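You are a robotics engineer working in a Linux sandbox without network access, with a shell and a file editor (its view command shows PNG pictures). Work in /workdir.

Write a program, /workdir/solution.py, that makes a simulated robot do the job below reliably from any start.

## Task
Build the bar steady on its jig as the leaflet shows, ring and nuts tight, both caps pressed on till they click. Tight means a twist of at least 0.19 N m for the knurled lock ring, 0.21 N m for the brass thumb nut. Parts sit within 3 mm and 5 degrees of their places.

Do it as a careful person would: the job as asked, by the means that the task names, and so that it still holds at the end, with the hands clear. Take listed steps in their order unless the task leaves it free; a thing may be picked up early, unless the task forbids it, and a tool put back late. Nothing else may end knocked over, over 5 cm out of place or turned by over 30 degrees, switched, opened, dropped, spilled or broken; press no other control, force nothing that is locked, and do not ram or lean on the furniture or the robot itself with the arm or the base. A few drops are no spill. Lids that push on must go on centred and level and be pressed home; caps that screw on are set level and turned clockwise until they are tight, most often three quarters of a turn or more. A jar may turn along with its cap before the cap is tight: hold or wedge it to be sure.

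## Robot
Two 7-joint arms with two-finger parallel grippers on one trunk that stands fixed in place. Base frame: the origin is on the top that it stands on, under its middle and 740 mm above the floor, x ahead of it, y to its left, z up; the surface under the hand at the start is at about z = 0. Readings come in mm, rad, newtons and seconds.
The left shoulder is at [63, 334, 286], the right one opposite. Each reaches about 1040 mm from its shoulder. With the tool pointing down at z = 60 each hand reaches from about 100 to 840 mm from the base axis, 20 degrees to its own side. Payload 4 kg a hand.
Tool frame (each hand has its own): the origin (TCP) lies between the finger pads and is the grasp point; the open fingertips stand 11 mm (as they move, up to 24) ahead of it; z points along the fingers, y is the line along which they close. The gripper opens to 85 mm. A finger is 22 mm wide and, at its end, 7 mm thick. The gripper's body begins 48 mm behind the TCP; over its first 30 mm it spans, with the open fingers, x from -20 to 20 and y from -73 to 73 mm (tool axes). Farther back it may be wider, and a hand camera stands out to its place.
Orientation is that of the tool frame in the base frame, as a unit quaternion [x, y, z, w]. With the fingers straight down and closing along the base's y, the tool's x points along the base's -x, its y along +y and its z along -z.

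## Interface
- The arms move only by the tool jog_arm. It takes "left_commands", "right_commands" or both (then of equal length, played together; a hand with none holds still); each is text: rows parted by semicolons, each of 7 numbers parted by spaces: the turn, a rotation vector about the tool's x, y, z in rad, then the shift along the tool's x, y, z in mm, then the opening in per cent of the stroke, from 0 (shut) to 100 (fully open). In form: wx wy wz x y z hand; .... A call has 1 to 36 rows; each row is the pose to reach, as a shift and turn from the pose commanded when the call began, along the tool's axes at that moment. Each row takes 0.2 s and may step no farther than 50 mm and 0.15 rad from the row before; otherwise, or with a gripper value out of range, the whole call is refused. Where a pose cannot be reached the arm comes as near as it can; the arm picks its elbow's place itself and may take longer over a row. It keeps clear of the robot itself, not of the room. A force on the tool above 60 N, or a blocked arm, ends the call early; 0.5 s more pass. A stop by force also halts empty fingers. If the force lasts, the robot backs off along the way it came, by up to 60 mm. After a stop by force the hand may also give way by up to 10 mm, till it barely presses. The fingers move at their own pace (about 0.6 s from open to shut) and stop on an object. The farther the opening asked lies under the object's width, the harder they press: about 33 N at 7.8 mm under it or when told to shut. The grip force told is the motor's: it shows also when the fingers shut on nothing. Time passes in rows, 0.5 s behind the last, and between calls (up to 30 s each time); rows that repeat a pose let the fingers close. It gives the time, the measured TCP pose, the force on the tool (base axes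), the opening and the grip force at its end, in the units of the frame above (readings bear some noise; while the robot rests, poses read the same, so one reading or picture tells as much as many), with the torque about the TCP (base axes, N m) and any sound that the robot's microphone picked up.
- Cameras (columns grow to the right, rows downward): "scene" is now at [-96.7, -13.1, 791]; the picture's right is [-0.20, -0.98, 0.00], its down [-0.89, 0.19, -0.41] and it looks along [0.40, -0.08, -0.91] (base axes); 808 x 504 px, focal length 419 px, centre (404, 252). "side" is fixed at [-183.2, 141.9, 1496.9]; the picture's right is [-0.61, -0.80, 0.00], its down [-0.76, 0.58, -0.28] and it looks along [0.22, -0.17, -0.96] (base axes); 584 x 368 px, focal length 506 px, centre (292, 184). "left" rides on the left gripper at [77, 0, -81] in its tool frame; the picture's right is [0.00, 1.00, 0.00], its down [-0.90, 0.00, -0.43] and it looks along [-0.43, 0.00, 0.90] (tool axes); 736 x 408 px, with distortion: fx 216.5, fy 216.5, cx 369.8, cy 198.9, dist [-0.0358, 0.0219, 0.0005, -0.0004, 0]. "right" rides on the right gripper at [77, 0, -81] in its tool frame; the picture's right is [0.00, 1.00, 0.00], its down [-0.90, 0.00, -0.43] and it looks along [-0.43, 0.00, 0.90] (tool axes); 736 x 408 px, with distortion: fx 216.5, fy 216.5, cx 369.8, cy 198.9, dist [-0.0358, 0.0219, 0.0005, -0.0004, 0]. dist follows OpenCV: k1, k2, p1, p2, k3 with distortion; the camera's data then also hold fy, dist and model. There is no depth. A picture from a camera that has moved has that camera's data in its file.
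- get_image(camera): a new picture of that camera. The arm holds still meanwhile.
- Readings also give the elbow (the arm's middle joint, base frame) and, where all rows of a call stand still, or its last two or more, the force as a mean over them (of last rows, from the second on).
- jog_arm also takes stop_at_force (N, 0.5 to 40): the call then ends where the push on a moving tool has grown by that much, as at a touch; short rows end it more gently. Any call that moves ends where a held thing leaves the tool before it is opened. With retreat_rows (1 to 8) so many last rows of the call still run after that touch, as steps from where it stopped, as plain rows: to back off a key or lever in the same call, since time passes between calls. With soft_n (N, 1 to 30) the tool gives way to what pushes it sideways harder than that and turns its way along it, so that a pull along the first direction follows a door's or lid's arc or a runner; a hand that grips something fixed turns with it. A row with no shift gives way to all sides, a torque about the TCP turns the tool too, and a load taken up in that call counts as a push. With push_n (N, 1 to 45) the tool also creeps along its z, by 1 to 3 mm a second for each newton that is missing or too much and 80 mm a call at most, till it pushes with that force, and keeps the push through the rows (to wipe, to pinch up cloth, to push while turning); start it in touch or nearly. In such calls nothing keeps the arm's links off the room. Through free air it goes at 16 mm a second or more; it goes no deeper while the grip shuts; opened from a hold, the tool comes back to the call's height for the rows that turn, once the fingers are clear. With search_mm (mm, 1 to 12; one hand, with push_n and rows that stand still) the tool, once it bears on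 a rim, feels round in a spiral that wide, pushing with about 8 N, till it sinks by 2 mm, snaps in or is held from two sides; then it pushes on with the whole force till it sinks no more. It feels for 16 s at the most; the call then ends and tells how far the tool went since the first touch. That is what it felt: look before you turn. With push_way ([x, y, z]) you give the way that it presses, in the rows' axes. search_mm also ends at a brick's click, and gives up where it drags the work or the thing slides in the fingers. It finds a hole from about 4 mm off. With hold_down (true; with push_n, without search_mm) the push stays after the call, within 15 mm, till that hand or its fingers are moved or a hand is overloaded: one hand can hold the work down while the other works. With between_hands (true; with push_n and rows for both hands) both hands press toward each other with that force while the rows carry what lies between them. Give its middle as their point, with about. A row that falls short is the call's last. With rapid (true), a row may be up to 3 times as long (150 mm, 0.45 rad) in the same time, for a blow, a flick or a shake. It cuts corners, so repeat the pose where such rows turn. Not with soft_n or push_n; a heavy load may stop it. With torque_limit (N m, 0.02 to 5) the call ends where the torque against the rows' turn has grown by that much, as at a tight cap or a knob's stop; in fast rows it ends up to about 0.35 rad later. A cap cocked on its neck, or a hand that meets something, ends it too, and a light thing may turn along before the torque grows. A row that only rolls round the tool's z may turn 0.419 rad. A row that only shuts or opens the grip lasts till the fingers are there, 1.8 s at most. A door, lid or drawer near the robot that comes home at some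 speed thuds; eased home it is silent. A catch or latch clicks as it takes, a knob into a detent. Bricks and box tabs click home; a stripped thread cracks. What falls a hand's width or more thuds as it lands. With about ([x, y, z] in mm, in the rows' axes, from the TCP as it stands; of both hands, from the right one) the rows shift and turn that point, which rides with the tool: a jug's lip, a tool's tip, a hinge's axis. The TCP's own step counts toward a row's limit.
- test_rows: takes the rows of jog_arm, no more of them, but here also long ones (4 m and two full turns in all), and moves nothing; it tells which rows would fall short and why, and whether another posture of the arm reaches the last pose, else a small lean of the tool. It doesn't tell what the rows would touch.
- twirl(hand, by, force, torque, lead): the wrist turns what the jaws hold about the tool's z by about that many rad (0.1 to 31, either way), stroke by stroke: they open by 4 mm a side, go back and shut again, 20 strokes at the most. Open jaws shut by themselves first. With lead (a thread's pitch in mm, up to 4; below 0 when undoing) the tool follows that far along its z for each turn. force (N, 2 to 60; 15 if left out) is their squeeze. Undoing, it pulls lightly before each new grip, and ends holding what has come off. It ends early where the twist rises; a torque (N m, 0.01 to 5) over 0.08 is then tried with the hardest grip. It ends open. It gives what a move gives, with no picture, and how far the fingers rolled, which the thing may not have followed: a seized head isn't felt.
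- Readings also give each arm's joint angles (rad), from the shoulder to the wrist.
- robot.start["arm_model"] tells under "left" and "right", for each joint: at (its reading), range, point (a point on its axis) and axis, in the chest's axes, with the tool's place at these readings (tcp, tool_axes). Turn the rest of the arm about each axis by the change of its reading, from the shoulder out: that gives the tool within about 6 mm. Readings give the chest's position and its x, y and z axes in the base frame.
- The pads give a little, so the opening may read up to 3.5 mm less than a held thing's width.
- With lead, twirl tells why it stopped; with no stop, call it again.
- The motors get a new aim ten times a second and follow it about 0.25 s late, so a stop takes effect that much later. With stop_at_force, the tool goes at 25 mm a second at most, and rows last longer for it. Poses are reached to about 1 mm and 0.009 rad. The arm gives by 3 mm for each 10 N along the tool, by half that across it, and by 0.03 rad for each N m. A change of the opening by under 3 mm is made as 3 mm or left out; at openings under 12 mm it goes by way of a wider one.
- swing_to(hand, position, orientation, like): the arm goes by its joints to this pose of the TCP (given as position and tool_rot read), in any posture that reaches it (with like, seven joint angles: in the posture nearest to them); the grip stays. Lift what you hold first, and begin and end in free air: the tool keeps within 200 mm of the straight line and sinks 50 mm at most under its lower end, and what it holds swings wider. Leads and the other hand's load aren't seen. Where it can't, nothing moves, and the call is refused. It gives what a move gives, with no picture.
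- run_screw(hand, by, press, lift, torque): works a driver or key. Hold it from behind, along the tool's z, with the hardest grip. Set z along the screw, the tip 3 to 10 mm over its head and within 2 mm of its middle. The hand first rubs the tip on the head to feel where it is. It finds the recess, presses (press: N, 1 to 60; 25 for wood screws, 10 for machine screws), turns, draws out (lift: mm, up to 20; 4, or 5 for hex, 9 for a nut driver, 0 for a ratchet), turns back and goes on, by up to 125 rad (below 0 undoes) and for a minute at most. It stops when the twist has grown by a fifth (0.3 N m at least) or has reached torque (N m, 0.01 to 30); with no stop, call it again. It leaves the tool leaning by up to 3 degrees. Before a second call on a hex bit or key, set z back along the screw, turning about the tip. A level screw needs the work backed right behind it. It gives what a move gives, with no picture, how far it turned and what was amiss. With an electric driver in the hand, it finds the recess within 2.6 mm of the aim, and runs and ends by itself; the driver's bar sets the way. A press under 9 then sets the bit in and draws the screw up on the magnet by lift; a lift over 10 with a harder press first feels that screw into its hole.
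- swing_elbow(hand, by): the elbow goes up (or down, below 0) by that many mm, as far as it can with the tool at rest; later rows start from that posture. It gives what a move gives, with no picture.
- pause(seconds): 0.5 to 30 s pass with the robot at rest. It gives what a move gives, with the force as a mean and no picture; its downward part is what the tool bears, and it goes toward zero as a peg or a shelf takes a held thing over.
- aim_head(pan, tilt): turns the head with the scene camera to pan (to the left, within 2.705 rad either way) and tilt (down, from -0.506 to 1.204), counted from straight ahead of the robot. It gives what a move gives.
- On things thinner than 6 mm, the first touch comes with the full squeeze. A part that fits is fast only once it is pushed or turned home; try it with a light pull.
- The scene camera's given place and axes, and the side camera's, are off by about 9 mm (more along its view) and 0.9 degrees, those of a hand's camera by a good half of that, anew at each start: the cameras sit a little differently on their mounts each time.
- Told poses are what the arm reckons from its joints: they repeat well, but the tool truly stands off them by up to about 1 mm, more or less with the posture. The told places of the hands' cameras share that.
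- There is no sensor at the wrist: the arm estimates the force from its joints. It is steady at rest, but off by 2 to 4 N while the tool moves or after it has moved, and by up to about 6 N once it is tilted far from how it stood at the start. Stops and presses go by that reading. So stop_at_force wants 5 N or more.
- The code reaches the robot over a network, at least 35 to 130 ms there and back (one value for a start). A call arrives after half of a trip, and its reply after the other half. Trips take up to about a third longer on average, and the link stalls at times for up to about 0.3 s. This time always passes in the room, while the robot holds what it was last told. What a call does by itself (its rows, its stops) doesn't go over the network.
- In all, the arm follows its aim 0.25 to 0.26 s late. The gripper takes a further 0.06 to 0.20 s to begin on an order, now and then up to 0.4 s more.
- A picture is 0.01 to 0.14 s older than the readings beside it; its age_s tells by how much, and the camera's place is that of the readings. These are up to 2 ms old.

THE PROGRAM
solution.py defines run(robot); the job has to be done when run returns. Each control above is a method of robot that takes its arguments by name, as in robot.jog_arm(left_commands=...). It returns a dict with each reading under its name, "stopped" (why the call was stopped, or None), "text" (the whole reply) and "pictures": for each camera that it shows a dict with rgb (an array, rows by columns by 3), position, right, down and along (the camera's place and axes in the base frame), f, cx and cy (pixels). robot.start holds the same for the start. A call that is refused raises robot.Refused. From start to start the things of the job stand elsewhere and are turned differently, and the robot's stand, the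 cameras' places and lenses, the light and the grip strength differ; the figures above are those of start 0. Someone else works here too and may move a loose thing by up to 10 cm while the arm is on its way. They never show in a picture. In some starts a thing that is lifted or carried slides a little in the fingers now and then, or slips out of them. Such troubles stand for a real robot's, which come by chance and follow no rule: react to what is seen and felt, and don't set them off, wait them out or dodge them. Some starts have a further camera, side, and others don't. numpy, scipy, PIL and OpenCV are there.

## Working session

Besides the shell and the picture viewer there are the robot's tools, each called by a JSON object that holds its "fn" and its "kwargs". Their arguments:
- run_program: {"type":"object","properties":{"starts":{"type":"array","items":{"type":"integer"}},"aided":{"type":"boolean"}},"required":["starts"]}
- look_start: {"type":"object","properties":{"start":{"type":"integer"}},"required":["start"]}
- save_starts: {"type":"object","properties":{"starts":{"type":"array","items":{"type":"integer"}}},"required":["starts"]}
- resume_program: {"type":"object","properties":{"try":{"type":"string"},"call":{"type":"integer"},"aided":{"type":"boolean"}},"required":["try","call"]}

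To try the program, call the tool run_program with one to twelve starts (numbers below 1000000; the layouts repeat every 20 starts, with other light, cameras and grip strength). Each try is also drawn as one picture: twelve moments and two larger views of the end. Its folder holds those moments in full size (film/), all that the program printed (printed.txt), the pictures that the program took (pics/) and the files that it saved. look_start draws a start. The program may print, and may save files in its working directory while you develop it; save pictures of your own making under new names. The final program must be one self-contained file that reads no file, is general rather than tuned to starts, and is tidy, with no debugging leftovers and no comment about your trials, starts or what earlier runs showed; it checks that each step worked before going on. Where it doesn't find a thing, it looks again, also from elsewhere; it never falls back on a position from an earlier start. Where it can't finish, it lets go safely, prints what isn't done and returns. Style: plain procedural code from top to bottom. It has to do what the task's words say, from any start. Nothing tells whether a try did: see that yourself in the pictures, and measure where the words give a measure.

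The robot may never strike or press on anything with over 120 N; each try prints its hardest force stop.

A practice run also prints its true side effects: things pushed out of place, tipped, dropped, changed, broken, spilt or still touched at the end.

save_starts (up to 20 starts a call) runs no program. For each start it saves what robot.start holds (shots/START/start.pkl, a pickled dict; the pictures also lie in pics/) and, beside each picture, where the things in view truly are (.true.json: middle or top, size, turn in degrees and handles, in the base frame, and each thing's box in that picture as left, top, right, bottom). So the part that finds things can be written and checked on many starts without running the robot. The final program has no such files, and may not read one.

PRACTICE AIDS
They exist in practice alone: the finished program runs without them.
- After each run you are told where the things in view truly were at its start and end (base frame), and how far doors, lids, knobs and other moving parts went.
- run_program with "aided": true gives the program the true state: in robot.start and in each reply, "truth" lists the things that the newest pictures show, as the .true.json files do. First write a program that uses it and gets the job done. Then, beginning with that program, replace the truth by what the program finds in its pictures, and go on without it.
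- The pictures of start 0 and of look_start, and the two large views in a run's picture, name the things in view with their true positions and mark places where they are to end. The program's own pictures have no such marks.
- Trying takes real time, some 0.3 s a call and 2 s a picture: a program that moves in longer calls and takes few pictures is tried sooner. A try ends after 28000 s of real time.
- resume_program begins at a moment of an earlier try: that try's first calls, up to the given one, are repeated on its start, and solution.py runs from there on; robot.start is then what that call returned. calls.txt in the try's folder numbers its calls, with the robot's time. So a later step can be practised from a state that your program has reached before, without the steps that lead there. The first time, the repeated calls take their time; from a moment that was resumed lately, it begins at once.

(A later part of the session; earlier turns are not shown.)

View /workdir/tmp/scenes0.png

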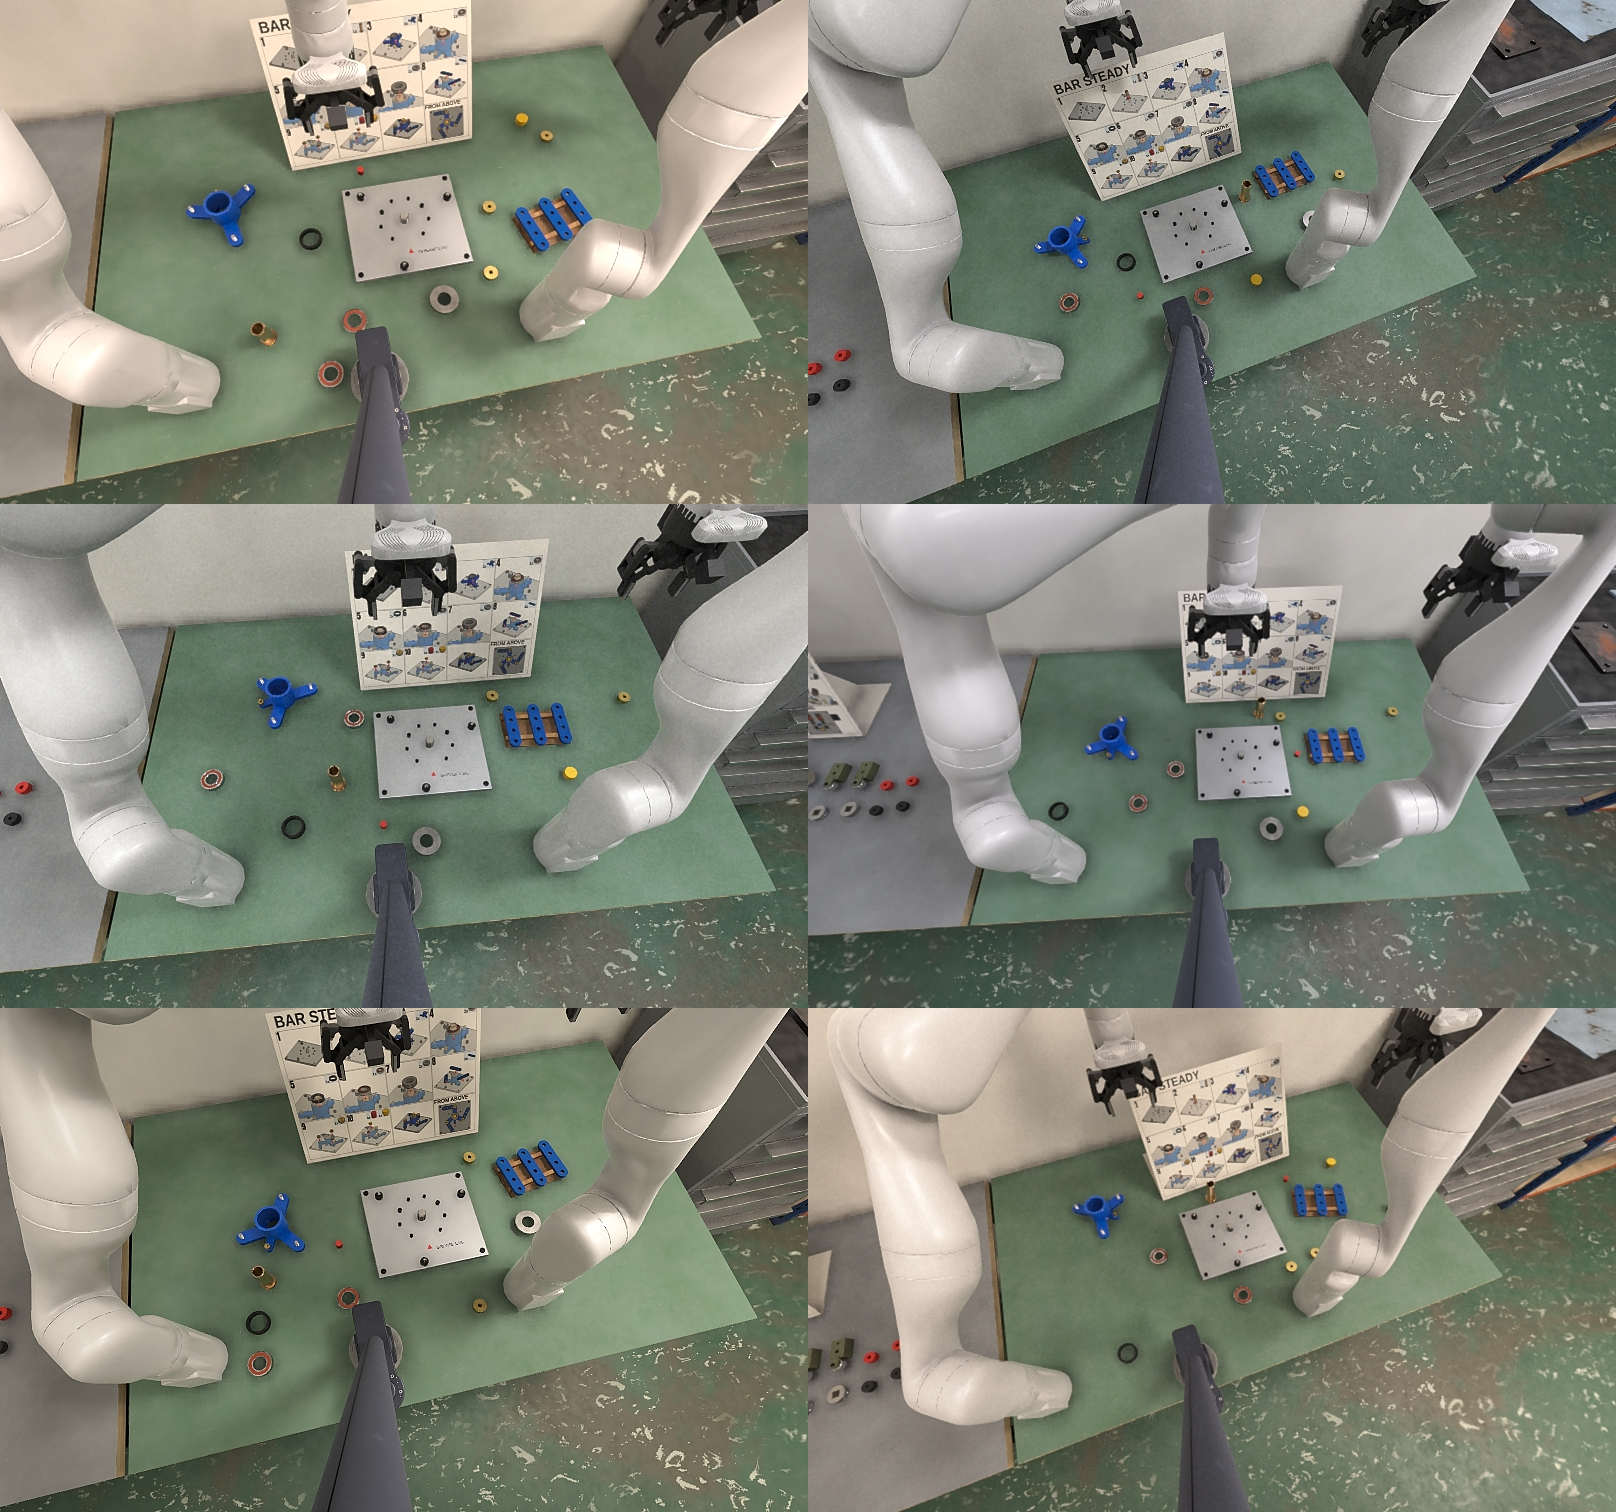

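View /workdir/tmp/scenes2.png

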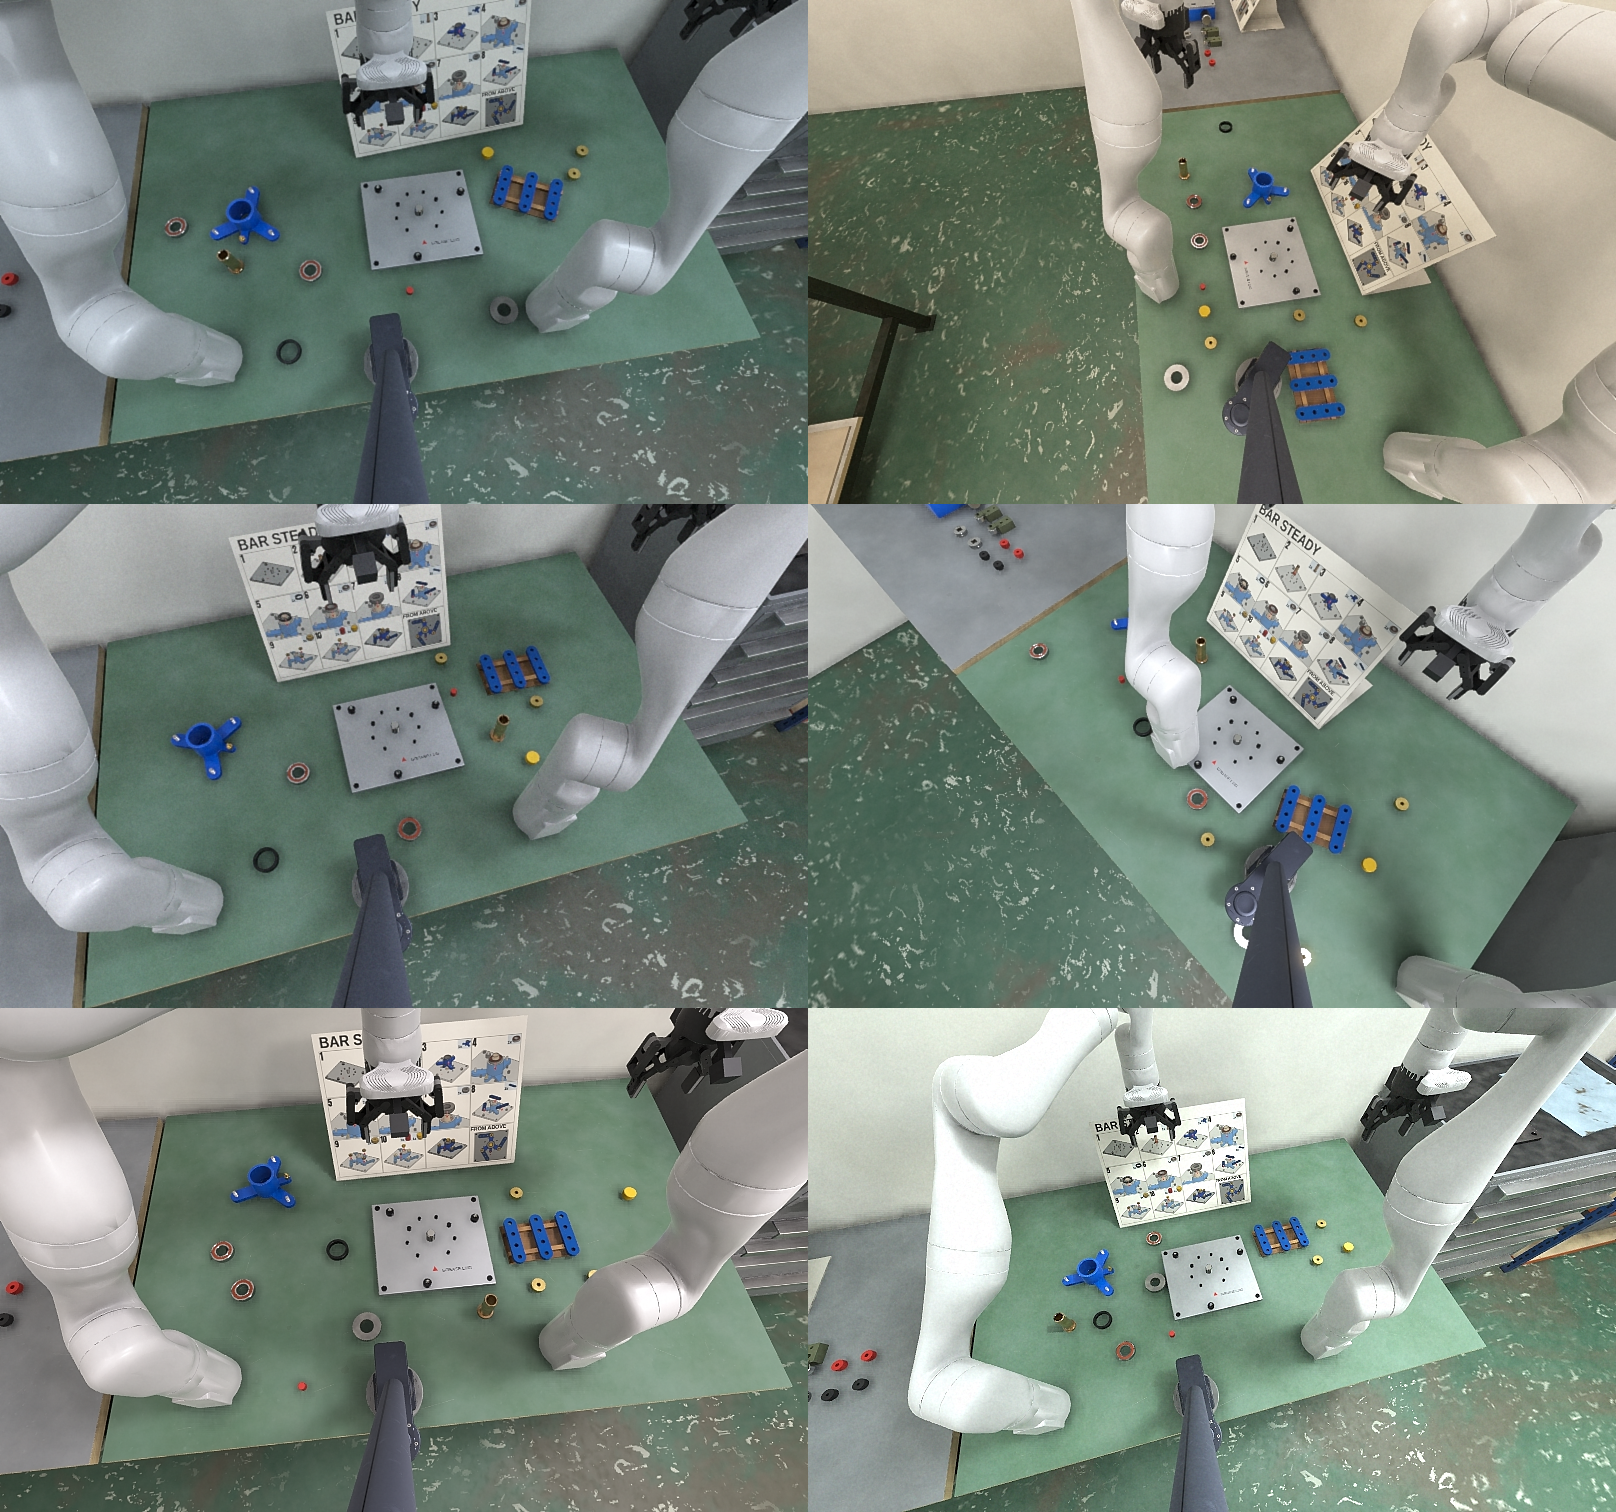

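View /workdir/tmp/scenes3.png

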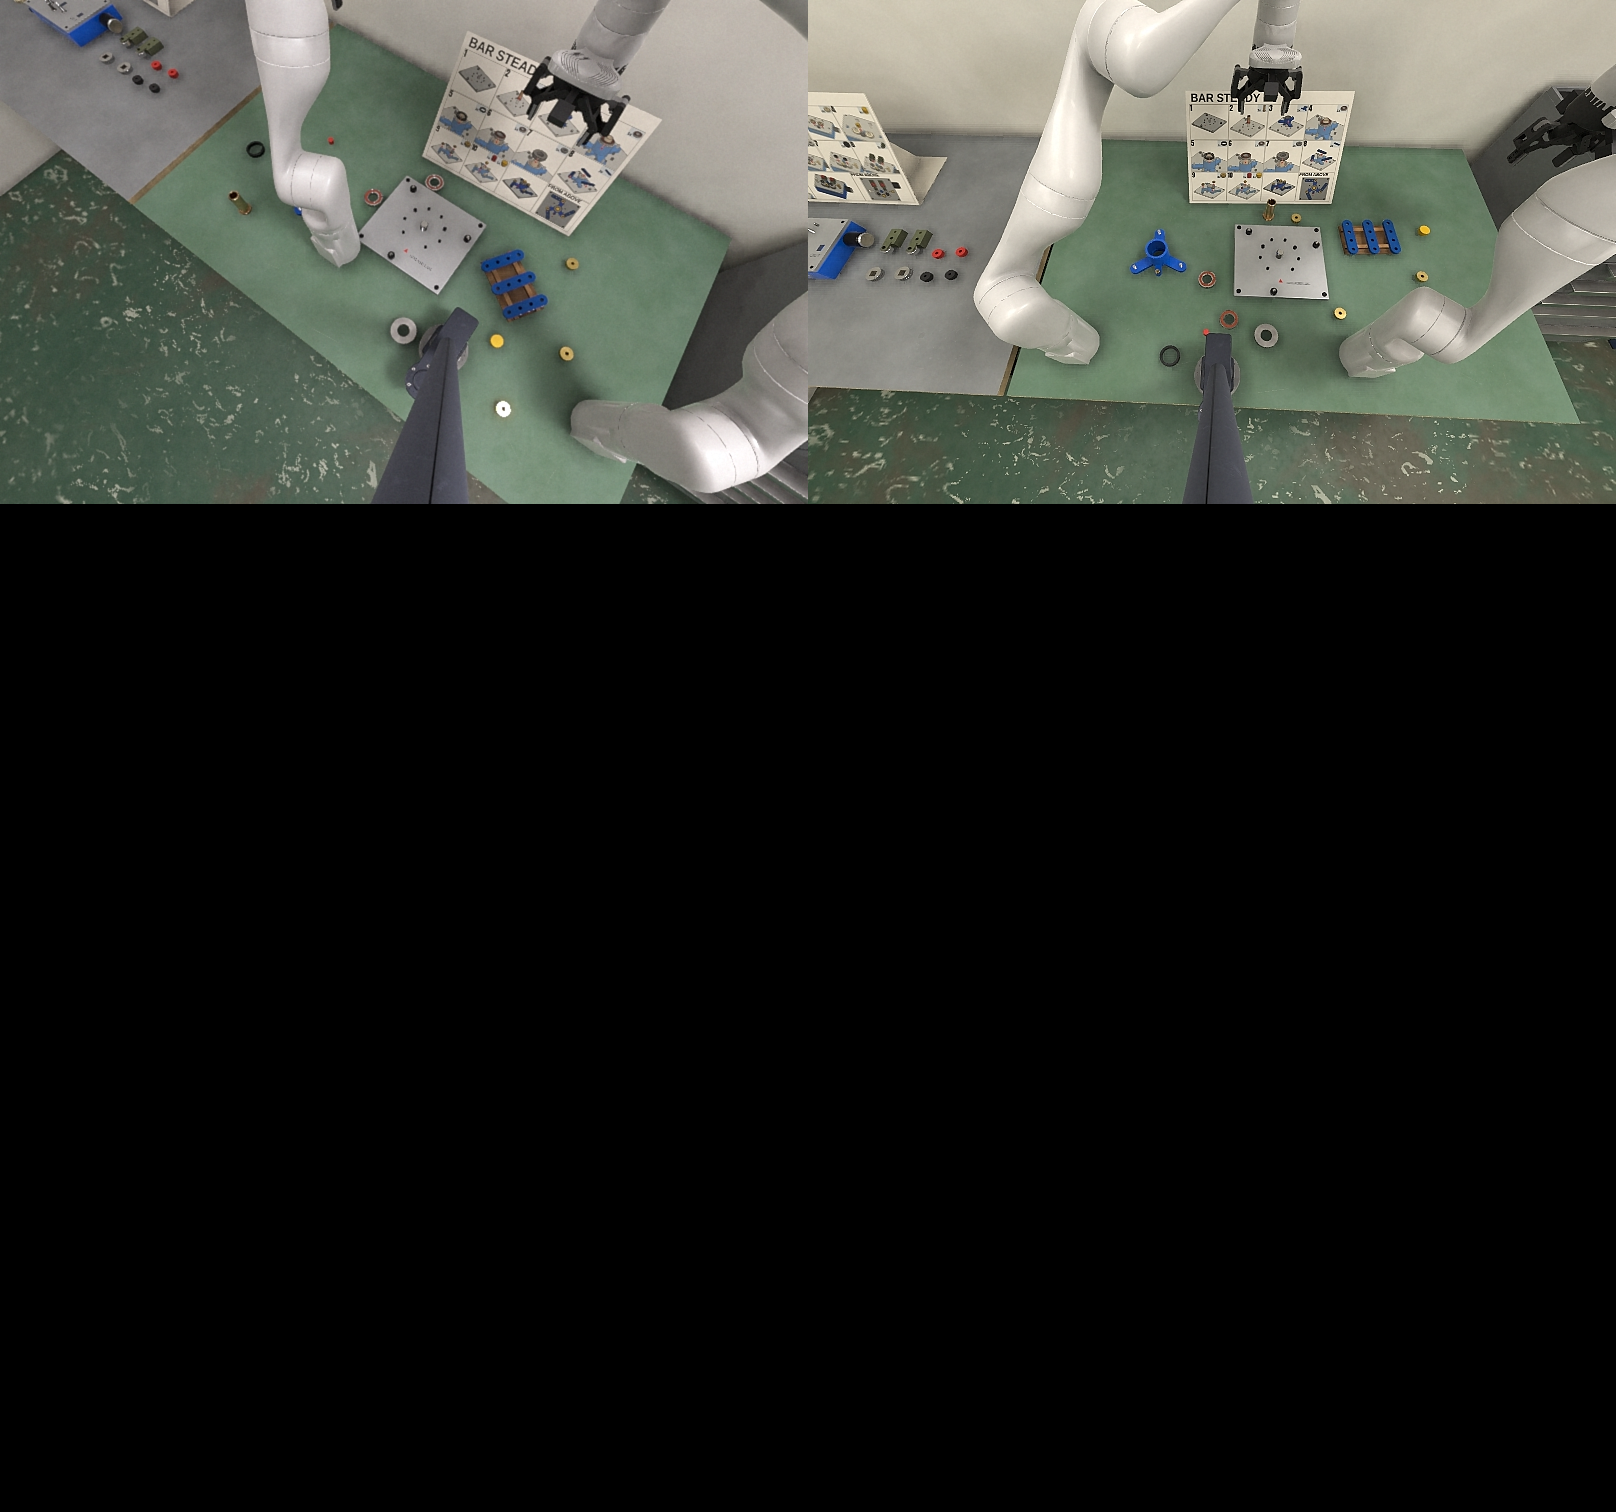

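View /workdir/tmp/scenes1.png

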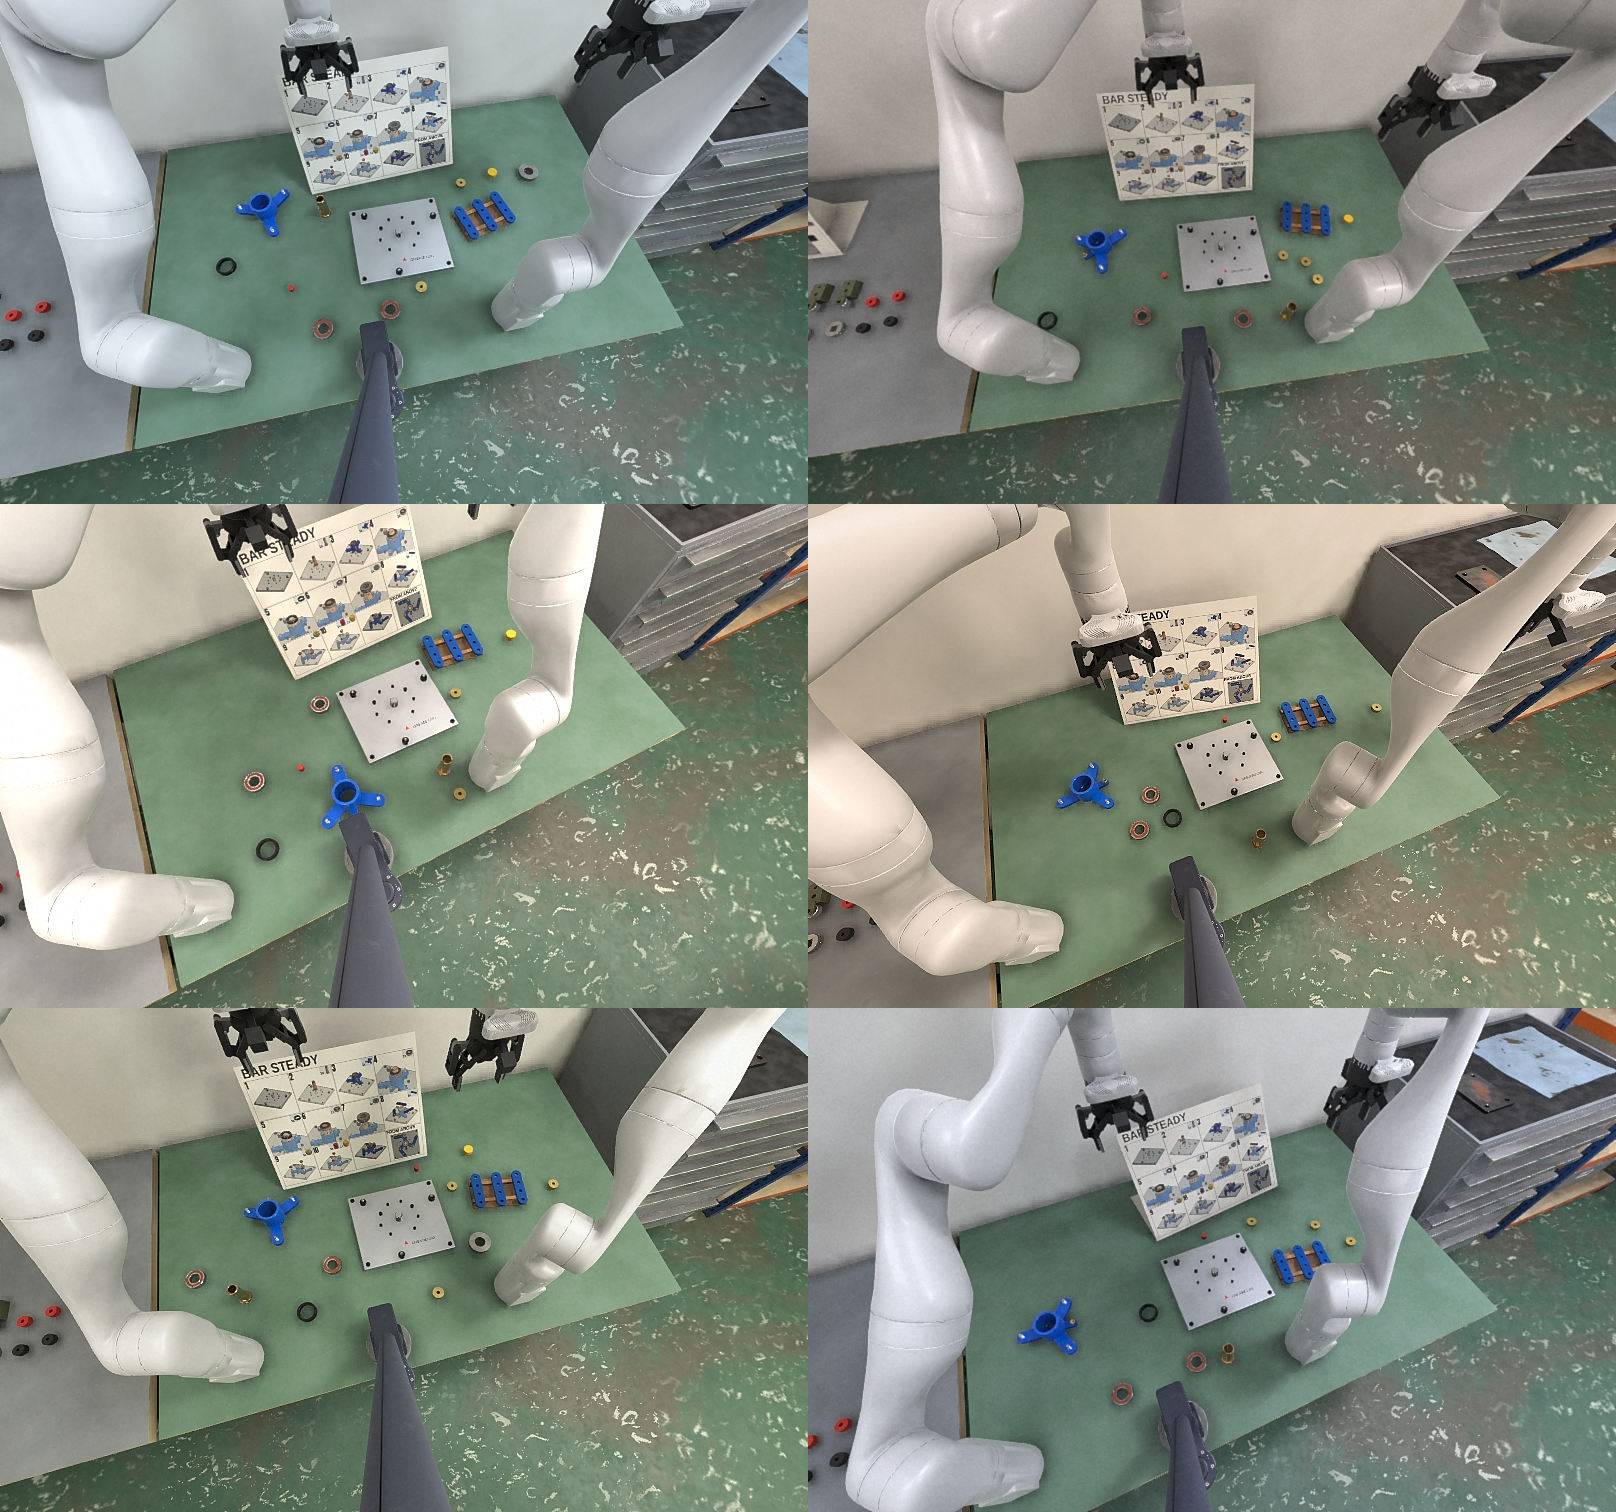

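```bash
cd /workdir; cat > solution.py <<'E'
import numpy as np, pickle
from scipy.spatial.transform import Rotation as Rot
from PIL import Image

def run(robot):
    st = {'last': robot.start}
    cmd = {h: (np.array(robot.start[h+'_position'], float), Rot.from_quat(robot.start[h+'_tool_rot']).as_matrix()) for h in ('left','right')}
    def down(yaw=0, pitch=0):
        return Rot.from_euler('z', yaw, degrees=True).as_matrix() @ Rot.from_euler('y', -pitch, degrees=True).as_matrix() @ np.diag([-1.,1,-1])
    def move(h, p, R, grip=100, **kw):
        p0, R0 = cmd[h]
        d = R0.T @ (np.array(p, float)-p0); w = Rot.from_matrix(R0.T@R).as_rotvec()
        n = max(1, int(np.ceil(max(np.linalg.norm(d)/40, np.linalg.norm(w)/0.14))))
        rows = ';'.join(' '.join('%.4f'%v for v in [*(w*k/n), *(d*k/n), grip]) for k in range(1, n+1))
        r = robot.jog_arm(**{h+'_commands': rows}, **kw)
        cmd[h] = (np.array(p, float), R)
        print(h, np.round(p,1), r[h+'_position'], r['stopped'], list(r.get('pictures', {})), r['time'])
        return r
    def shot(h, name):
        r = robot.get_image(camera=h)
        pickle.dump(r, open(name+'.pkl','wb'))
        return r
    n = np.array([-0.89,0,0.45]); up = np.array([0.45,0,0.89])
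    R = down(0, 37.6)
    k = 0
    for v in (230, 130, 40):
        for y in (10, -190):
            c = np.array([495, y, 0]) + up*(v+30) + n*165
            p = c - R@np.array([77,0,-81])
            r = move('left', p, R)
            if k == 0: print(r['text'])
            r = shot('left', 'leaf%d'%k); k += 1
    print(r['text'], r.keys())
    move('left', [300,-100,200], down())
    for p in ([340,-100,100], [340,-100,60],[250,-100,60]):
        move('left', p, down()); shot('left','jig%d'%k); k+=1
    move('left', [300,-100,200], down())
    move('left', [410,260,200], down())
    move('left', [410,260,110], down()); shot('left','hous')
    move('left', [410,260,200], down())
    move('left', [200,193,200], down())
    move('left', [200,193,110], down()); shot('left','sleeve')
    move('left', [200,193,250], down())
    move('right', [300,-416,290], down())
    move('right', [300,-416,70], down()); shot('right','links')
    move('right', [300,-416,150], down())
    move('right', [330,-290,150], down())
    move('right', [330,-290,45], down()); shot('right','nut')
    move('right', [330,-290,150], down())
    move('right', [540,-450,150], down())
    move('right', [540,-450,45], down()); shot('right','cap')
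    move('right', [540,-450,150], down())
E
```

```text
(no output)
```

{"fn": "run_program", "kwargs": {"starts": [0], "aided": true}}

```text
start 0: the program ran to its end; ended at 44 s after 40 calls; force stops 0; side effects: none; picture: runs/002_start0/film.png
truly, at the start (base frame, mm): bronze sleeve middle [120.0, 193.0, 35.0], turned 140.0 degrees; blue steady housing middle [389.0, 260.0, 25.0], turned 105.0 degrees; ball bearing middle [118.0, 29.0, 6.0], turned -149.0 degrees; ball bearing middle [29.0, 85.0, 6.0], turned -5.0 degrees; black spacer ring middle [308.0, 93.0, 6.0], turned 25.0 degrees; short link middle [238.0, -361.0, 19.0], turned 14.0 degrees; short link middle [251.0, -416.0, 19.0], turned 14.0 degrees; short link middle [265.0, -471.0, 19.0], turned 14.0 degrees; knurled lock ring middle [125.0, -147.0, 9.0], turned 95.0 degrees; brass thumb nut middle [308.0, -290.0, 8.0], turned -162.0 degrees; brass thumb nut middle [162.0, -251.0, 8.0], turned -123.0 degrees; brass thumb nut middle [466.0, -473.0, 8.0], turned 2.0 degrees; yellow dust cap middle [524.0, -431.0, 10.0], turned 34.0 degrees; red grease cap middle [454.0, -34.0, 8.0], turned -36.0 degrees; leaflet middle [589.0, -91.0, 133.0], turned -88.0 degrees; rusty tack plate middle [450.0, -980.0, 225.0], turned 0.0 degrees
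truly, at the end (base frame, mm): bronze sleeve middle [120.0, 193.0, 35.0], turned 140.0 degrees; blue steady housing middle [389.0, 260.0, 25.0], turned 105.0 degrees; ball bearing middle [118.0, 29.0, 6.0], turned -149.0 degrees; ball bearing middle [29.0, 85.0, 6.0], turned -5.0 degrees; black spacer ring middle [308.0, 93.0, 6.0], turned 25.0 degrees; short link middle [238.0, -361.0, 19.0], turned 14.0 degrees; short link middle [251.0, -416.0, 19.0], turned 14.0 degrees; short link middle [265.0, -471.0, 19.0], turned 14.0 degrees; knurled lock ring middle [125.0, -147.0, 9.0], turned 95.0 degrees; brass thumb nut middle [308.0, -290.0, 8.0], turned -162.0 degrees; brass thumb nut middle [162.0, -251.0, 8.0], turned -123.0 degrees; brass thumb nut middle [466.0, -473.0, 8.0], turned 2.0 degrees; yellow dust cap middle [524.0, -431.0, 10.0], turned 34.0 degrees; red grease cap middle [454.0, -34.0, 8.0], turned -36.0 degrees; wooden link rest middle [251.0, -416.0, 8.0], turned 14.0 degrees; leaflet middle [589.0, -91.0, 133.0], turned -88.0 degrees
left [575.6  10.  288.5] [575.2, 9.7, 288.5] None [] 1.9
time: 1.9
left_position: [575.2, 9.7, 288.5]
left_tool_rot: [0.0, 0.947, 0.002, 0.321]
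left_ft_force: [0.6, 1.2, 1.4]
left_moment: [-0.31, -0.19, -0.04]
left_width: 85.3
left_finger_force: 0.1
left_joint angles: [0.7, 0.431, -0.11, 1.583, 0.742, 0.778, 1.904]
left_elbow: [198.0, 221.0, 668.1]
right_position: [425.8, -620.5, 290.7]
right_tool_rot: [0.0, 1.0, 0.0, 0.0]
right_ft_force: [0.0, 0.0, -0.1]
right_moment: [0.02, 0.01, 0.0]
right_width: 85.3
right_finger_force: 0.0
right_joint angles: [-0.504, 0.394, 0.255, 1.422, -0.099, 1.337, -2.377]
right_elbow: [199.6, -414.0, 674.1]
left joints allow a turn about the tool's z of: [1.222, -6.283]
chest position: [-0.1, 0.1, 285.9]
chest axes: [[1.0, 0.0, 0.0], [0.0, 1.0, 0.0], [0.0, 0.0, 1.0]]
head pan, tilt: [-0.204, 1.152]
left [ 575.6 -190.   288.5] [575.3, -190.0, 287.2] None [] 3.5
left [530.6  10.  199.5] [531.0, 9.3, 199.2] None [] 6.2
left [ 530.6 -190.   199.5] [530.5, -190.8, 197.6] None [] 7.8
left [490.1  10.  119.4] [490.6, 10.2, 119.3] None [] 9.7
left [ 490.1 -190.   119.4] [489.9, -189.5, 119.4] None [] 12.1
taken dict_keys(['stopped', 'text', 'taken', 'truth', 'pictures'])
left [ 300 -100  200] [300.2, -99.4, 200.5] None [] 14.8
left [ 340 -100  100] [339.6, -100.2, 100.2] None [] 16.1
left [ 340 -100   60] [339.8, -100.8, 60.3] None [] 16.9
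left [ 250 -100   60] [249.6, -99.5, 60.2] None [] 18.2
left [ 300 -100  200] [299.6, -99.9, 200.0] None [] 19.8
left [410 260 200] [409.6, 260.5, 200.0] None [] 22.6
left [410 260 110] [410.0, 259.6, 110.4] None [] 23.7
left [410 260 200] [409.5, 259.9, 199.8] None [] 25.2
left [200 193 200] [199.7, 193.2, 200.1] None [] 27.1
left [200 193 110] [199.9, 192.7, 110.1] None [] 28.6
left [200 193 250] [199.6, 193.3, 250.3] None [] 30.4
right [ 300 -416  290] [299.8, -415.8, 289.4] None [] 32.5
right [ 300 -416   70] [299.5, -416.2, 69.9] None [] 34.5
right [ 300 -416  150] [300.1, -416.1, 150.2] None [] 35.5
right [ 330 -290  150] [330.6, -290.1, 150.1] None [] 37.4
right [ 330 -290   45] [330.6, -290.8, 44.2] None [] 38.5
right [ 330 -290  150] [329.6, -290.3, 149.7] None [] 39.8
right [ 540 -450  150] [540.6, -450.7, 149.6] None [] 41.8
right [ 540 -450   45] [540.4, -450.9, 44.9] None [] 43.0
right [ 540 -450  150] [539.9, -450.9, 150.2] None [] 44.4
```

```bash
cd /workdir; ls -R runs/002_start0 | head -70; cat runs/002_start0/calls.txt | cut -c1-200 | head -12; python3 -c "
import pickle,numpy as np
from PIL import Image
W=Image.new('RGB',(736*2,408*3))
for k in range(6):
    r=pickle.load(open(f'runs/002_start0/leaf{k}.pkl','rb'))
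    W.paste(Image.fromarray(r['pictures']['left']['rgb'][::-1,::-1]),((k%2)*736,(k//2)*408))
W.save('tmp/leaf.png')
print(r['text'],r['taken'],{k:v for k,v in r['pictures']['left'].items() if k!='rgb'})
"
```

```text
runs/002_start0:
calls.txt
cap.pkl
film
film.png
hous.pkl
jig6.pkl
jig7.pkl
jig8.pkl
leaf0.pkl
leaf1.pkl
leaf2.pkl
leaf3.pkl
leaf4.pkl
leaf5.pkl
links.pkl
nut.pkl
pics
printed.txt
sleeve.pkl
solution.py

runs/002_start0/film:
00_0s.png
01_6s.png
02_6s.png
03_12s.png
04_18s.png
05_24s.png
06_24s.png
07_30s.png
08_36s.png
09_42s.png
10_42s.png
11_44s.png

runs/002_start0/pics:
000_left.json
000_left.png
000_right.json
000_right.png
000_scene.json
000_scene.png
000_side.json
000_side.png
002_left.json
002_left.png
004_left.json
004_left.png
007_left.json
007_left.png
009_left.json
009_left.png
011_left.json
011_left.png
014_left.json
014_left.png
017_left.json
017_left.png
019_left.json
019_left.png
022_left.json
022_left.png
027_left.json
027_left.png
031_left.json
031_left.png
036_right.json
036_right.png
041_right.json
1 1.9 s jog_arm
2 2.0 s get_image
3 3.5 s jog_arm
4 3.6 s get_image
5 6.2 s jog_arm
6 6.3 s get_image
7 7.8 s jog_arm
8 7.9 s get_image
9 9.7 s jog_arm
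10 9.8 s get_image
11 12.1 s jog_arm
12 12.2 s get_image
taken  {'position': array([ 378.9, -189.7,  137.4]), 'right': array([-0.0024,  1.    ,  0.001 ]), 'down': array([4.534e-01, 2.000e-04, 8.913e-01]), 'along': array([ 0.8913,  0.0027, -0.4534]), 'f': 216.5, 'cx': 369.8, 'cy': 198.9, 'fy': 216.5, 'dist': array([-0.0358,  0.0219,  0.0005, -0.0004,  0.    ]), 'model': 'radial', 'age_s': 0.016}
```

View /workdir/tmp/leaf.png

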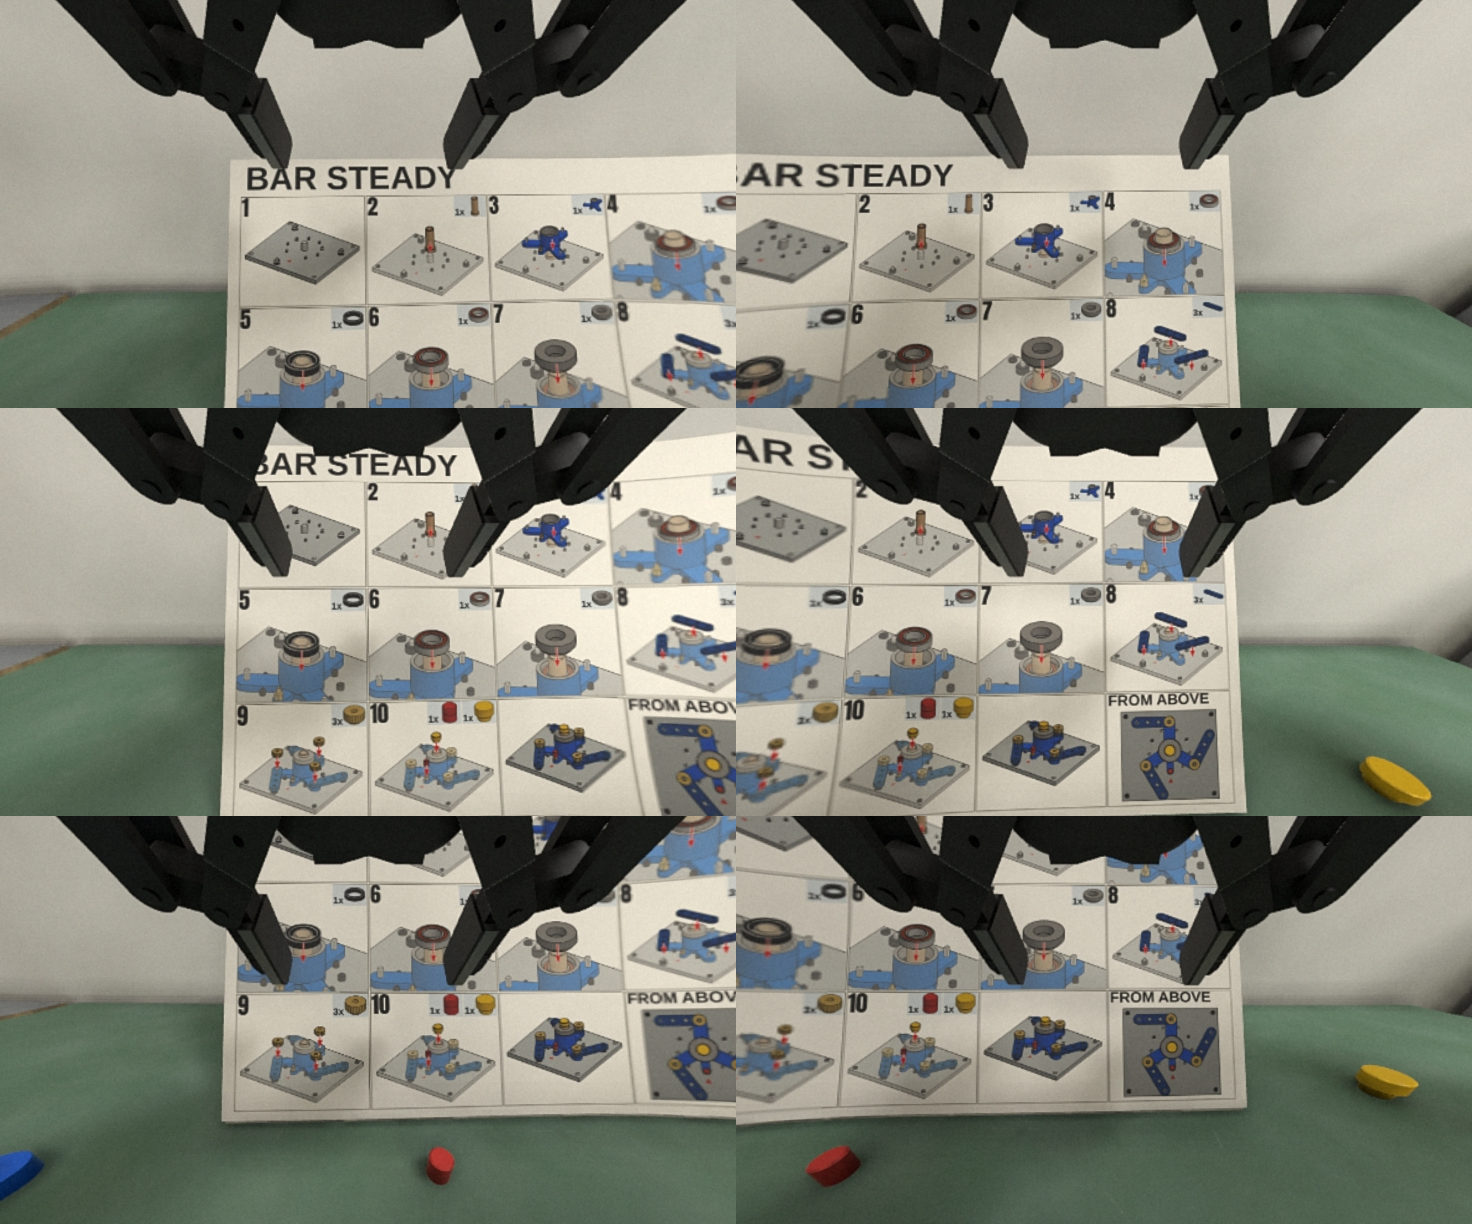

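```bash
cd /workdir; python3 -c "
import pickle,numpy as np
from PIL import Image
im=Image.open('tmp/leaf.png')
a=im.crop((840,590,1240,815)).resize((1400,788),Image.LANCZOS); a.save('tmp/a.png')
W=Image.new('RGB',(736*2,408*4))
for k,n in enumerate(['jig6','jig7','jig8','hous','sleeve','links','nut','cap']):
    r=pickle.load(open(f'runs/002_start0/{n}.pkl','rb'))
    W.paste(Image.fromarray(list(r['pictures'].values())[0]['rgb']),((k%2)*736,(k//2)*408))
W.save('tmp/b.png')
"
```

```text
(no output)
```

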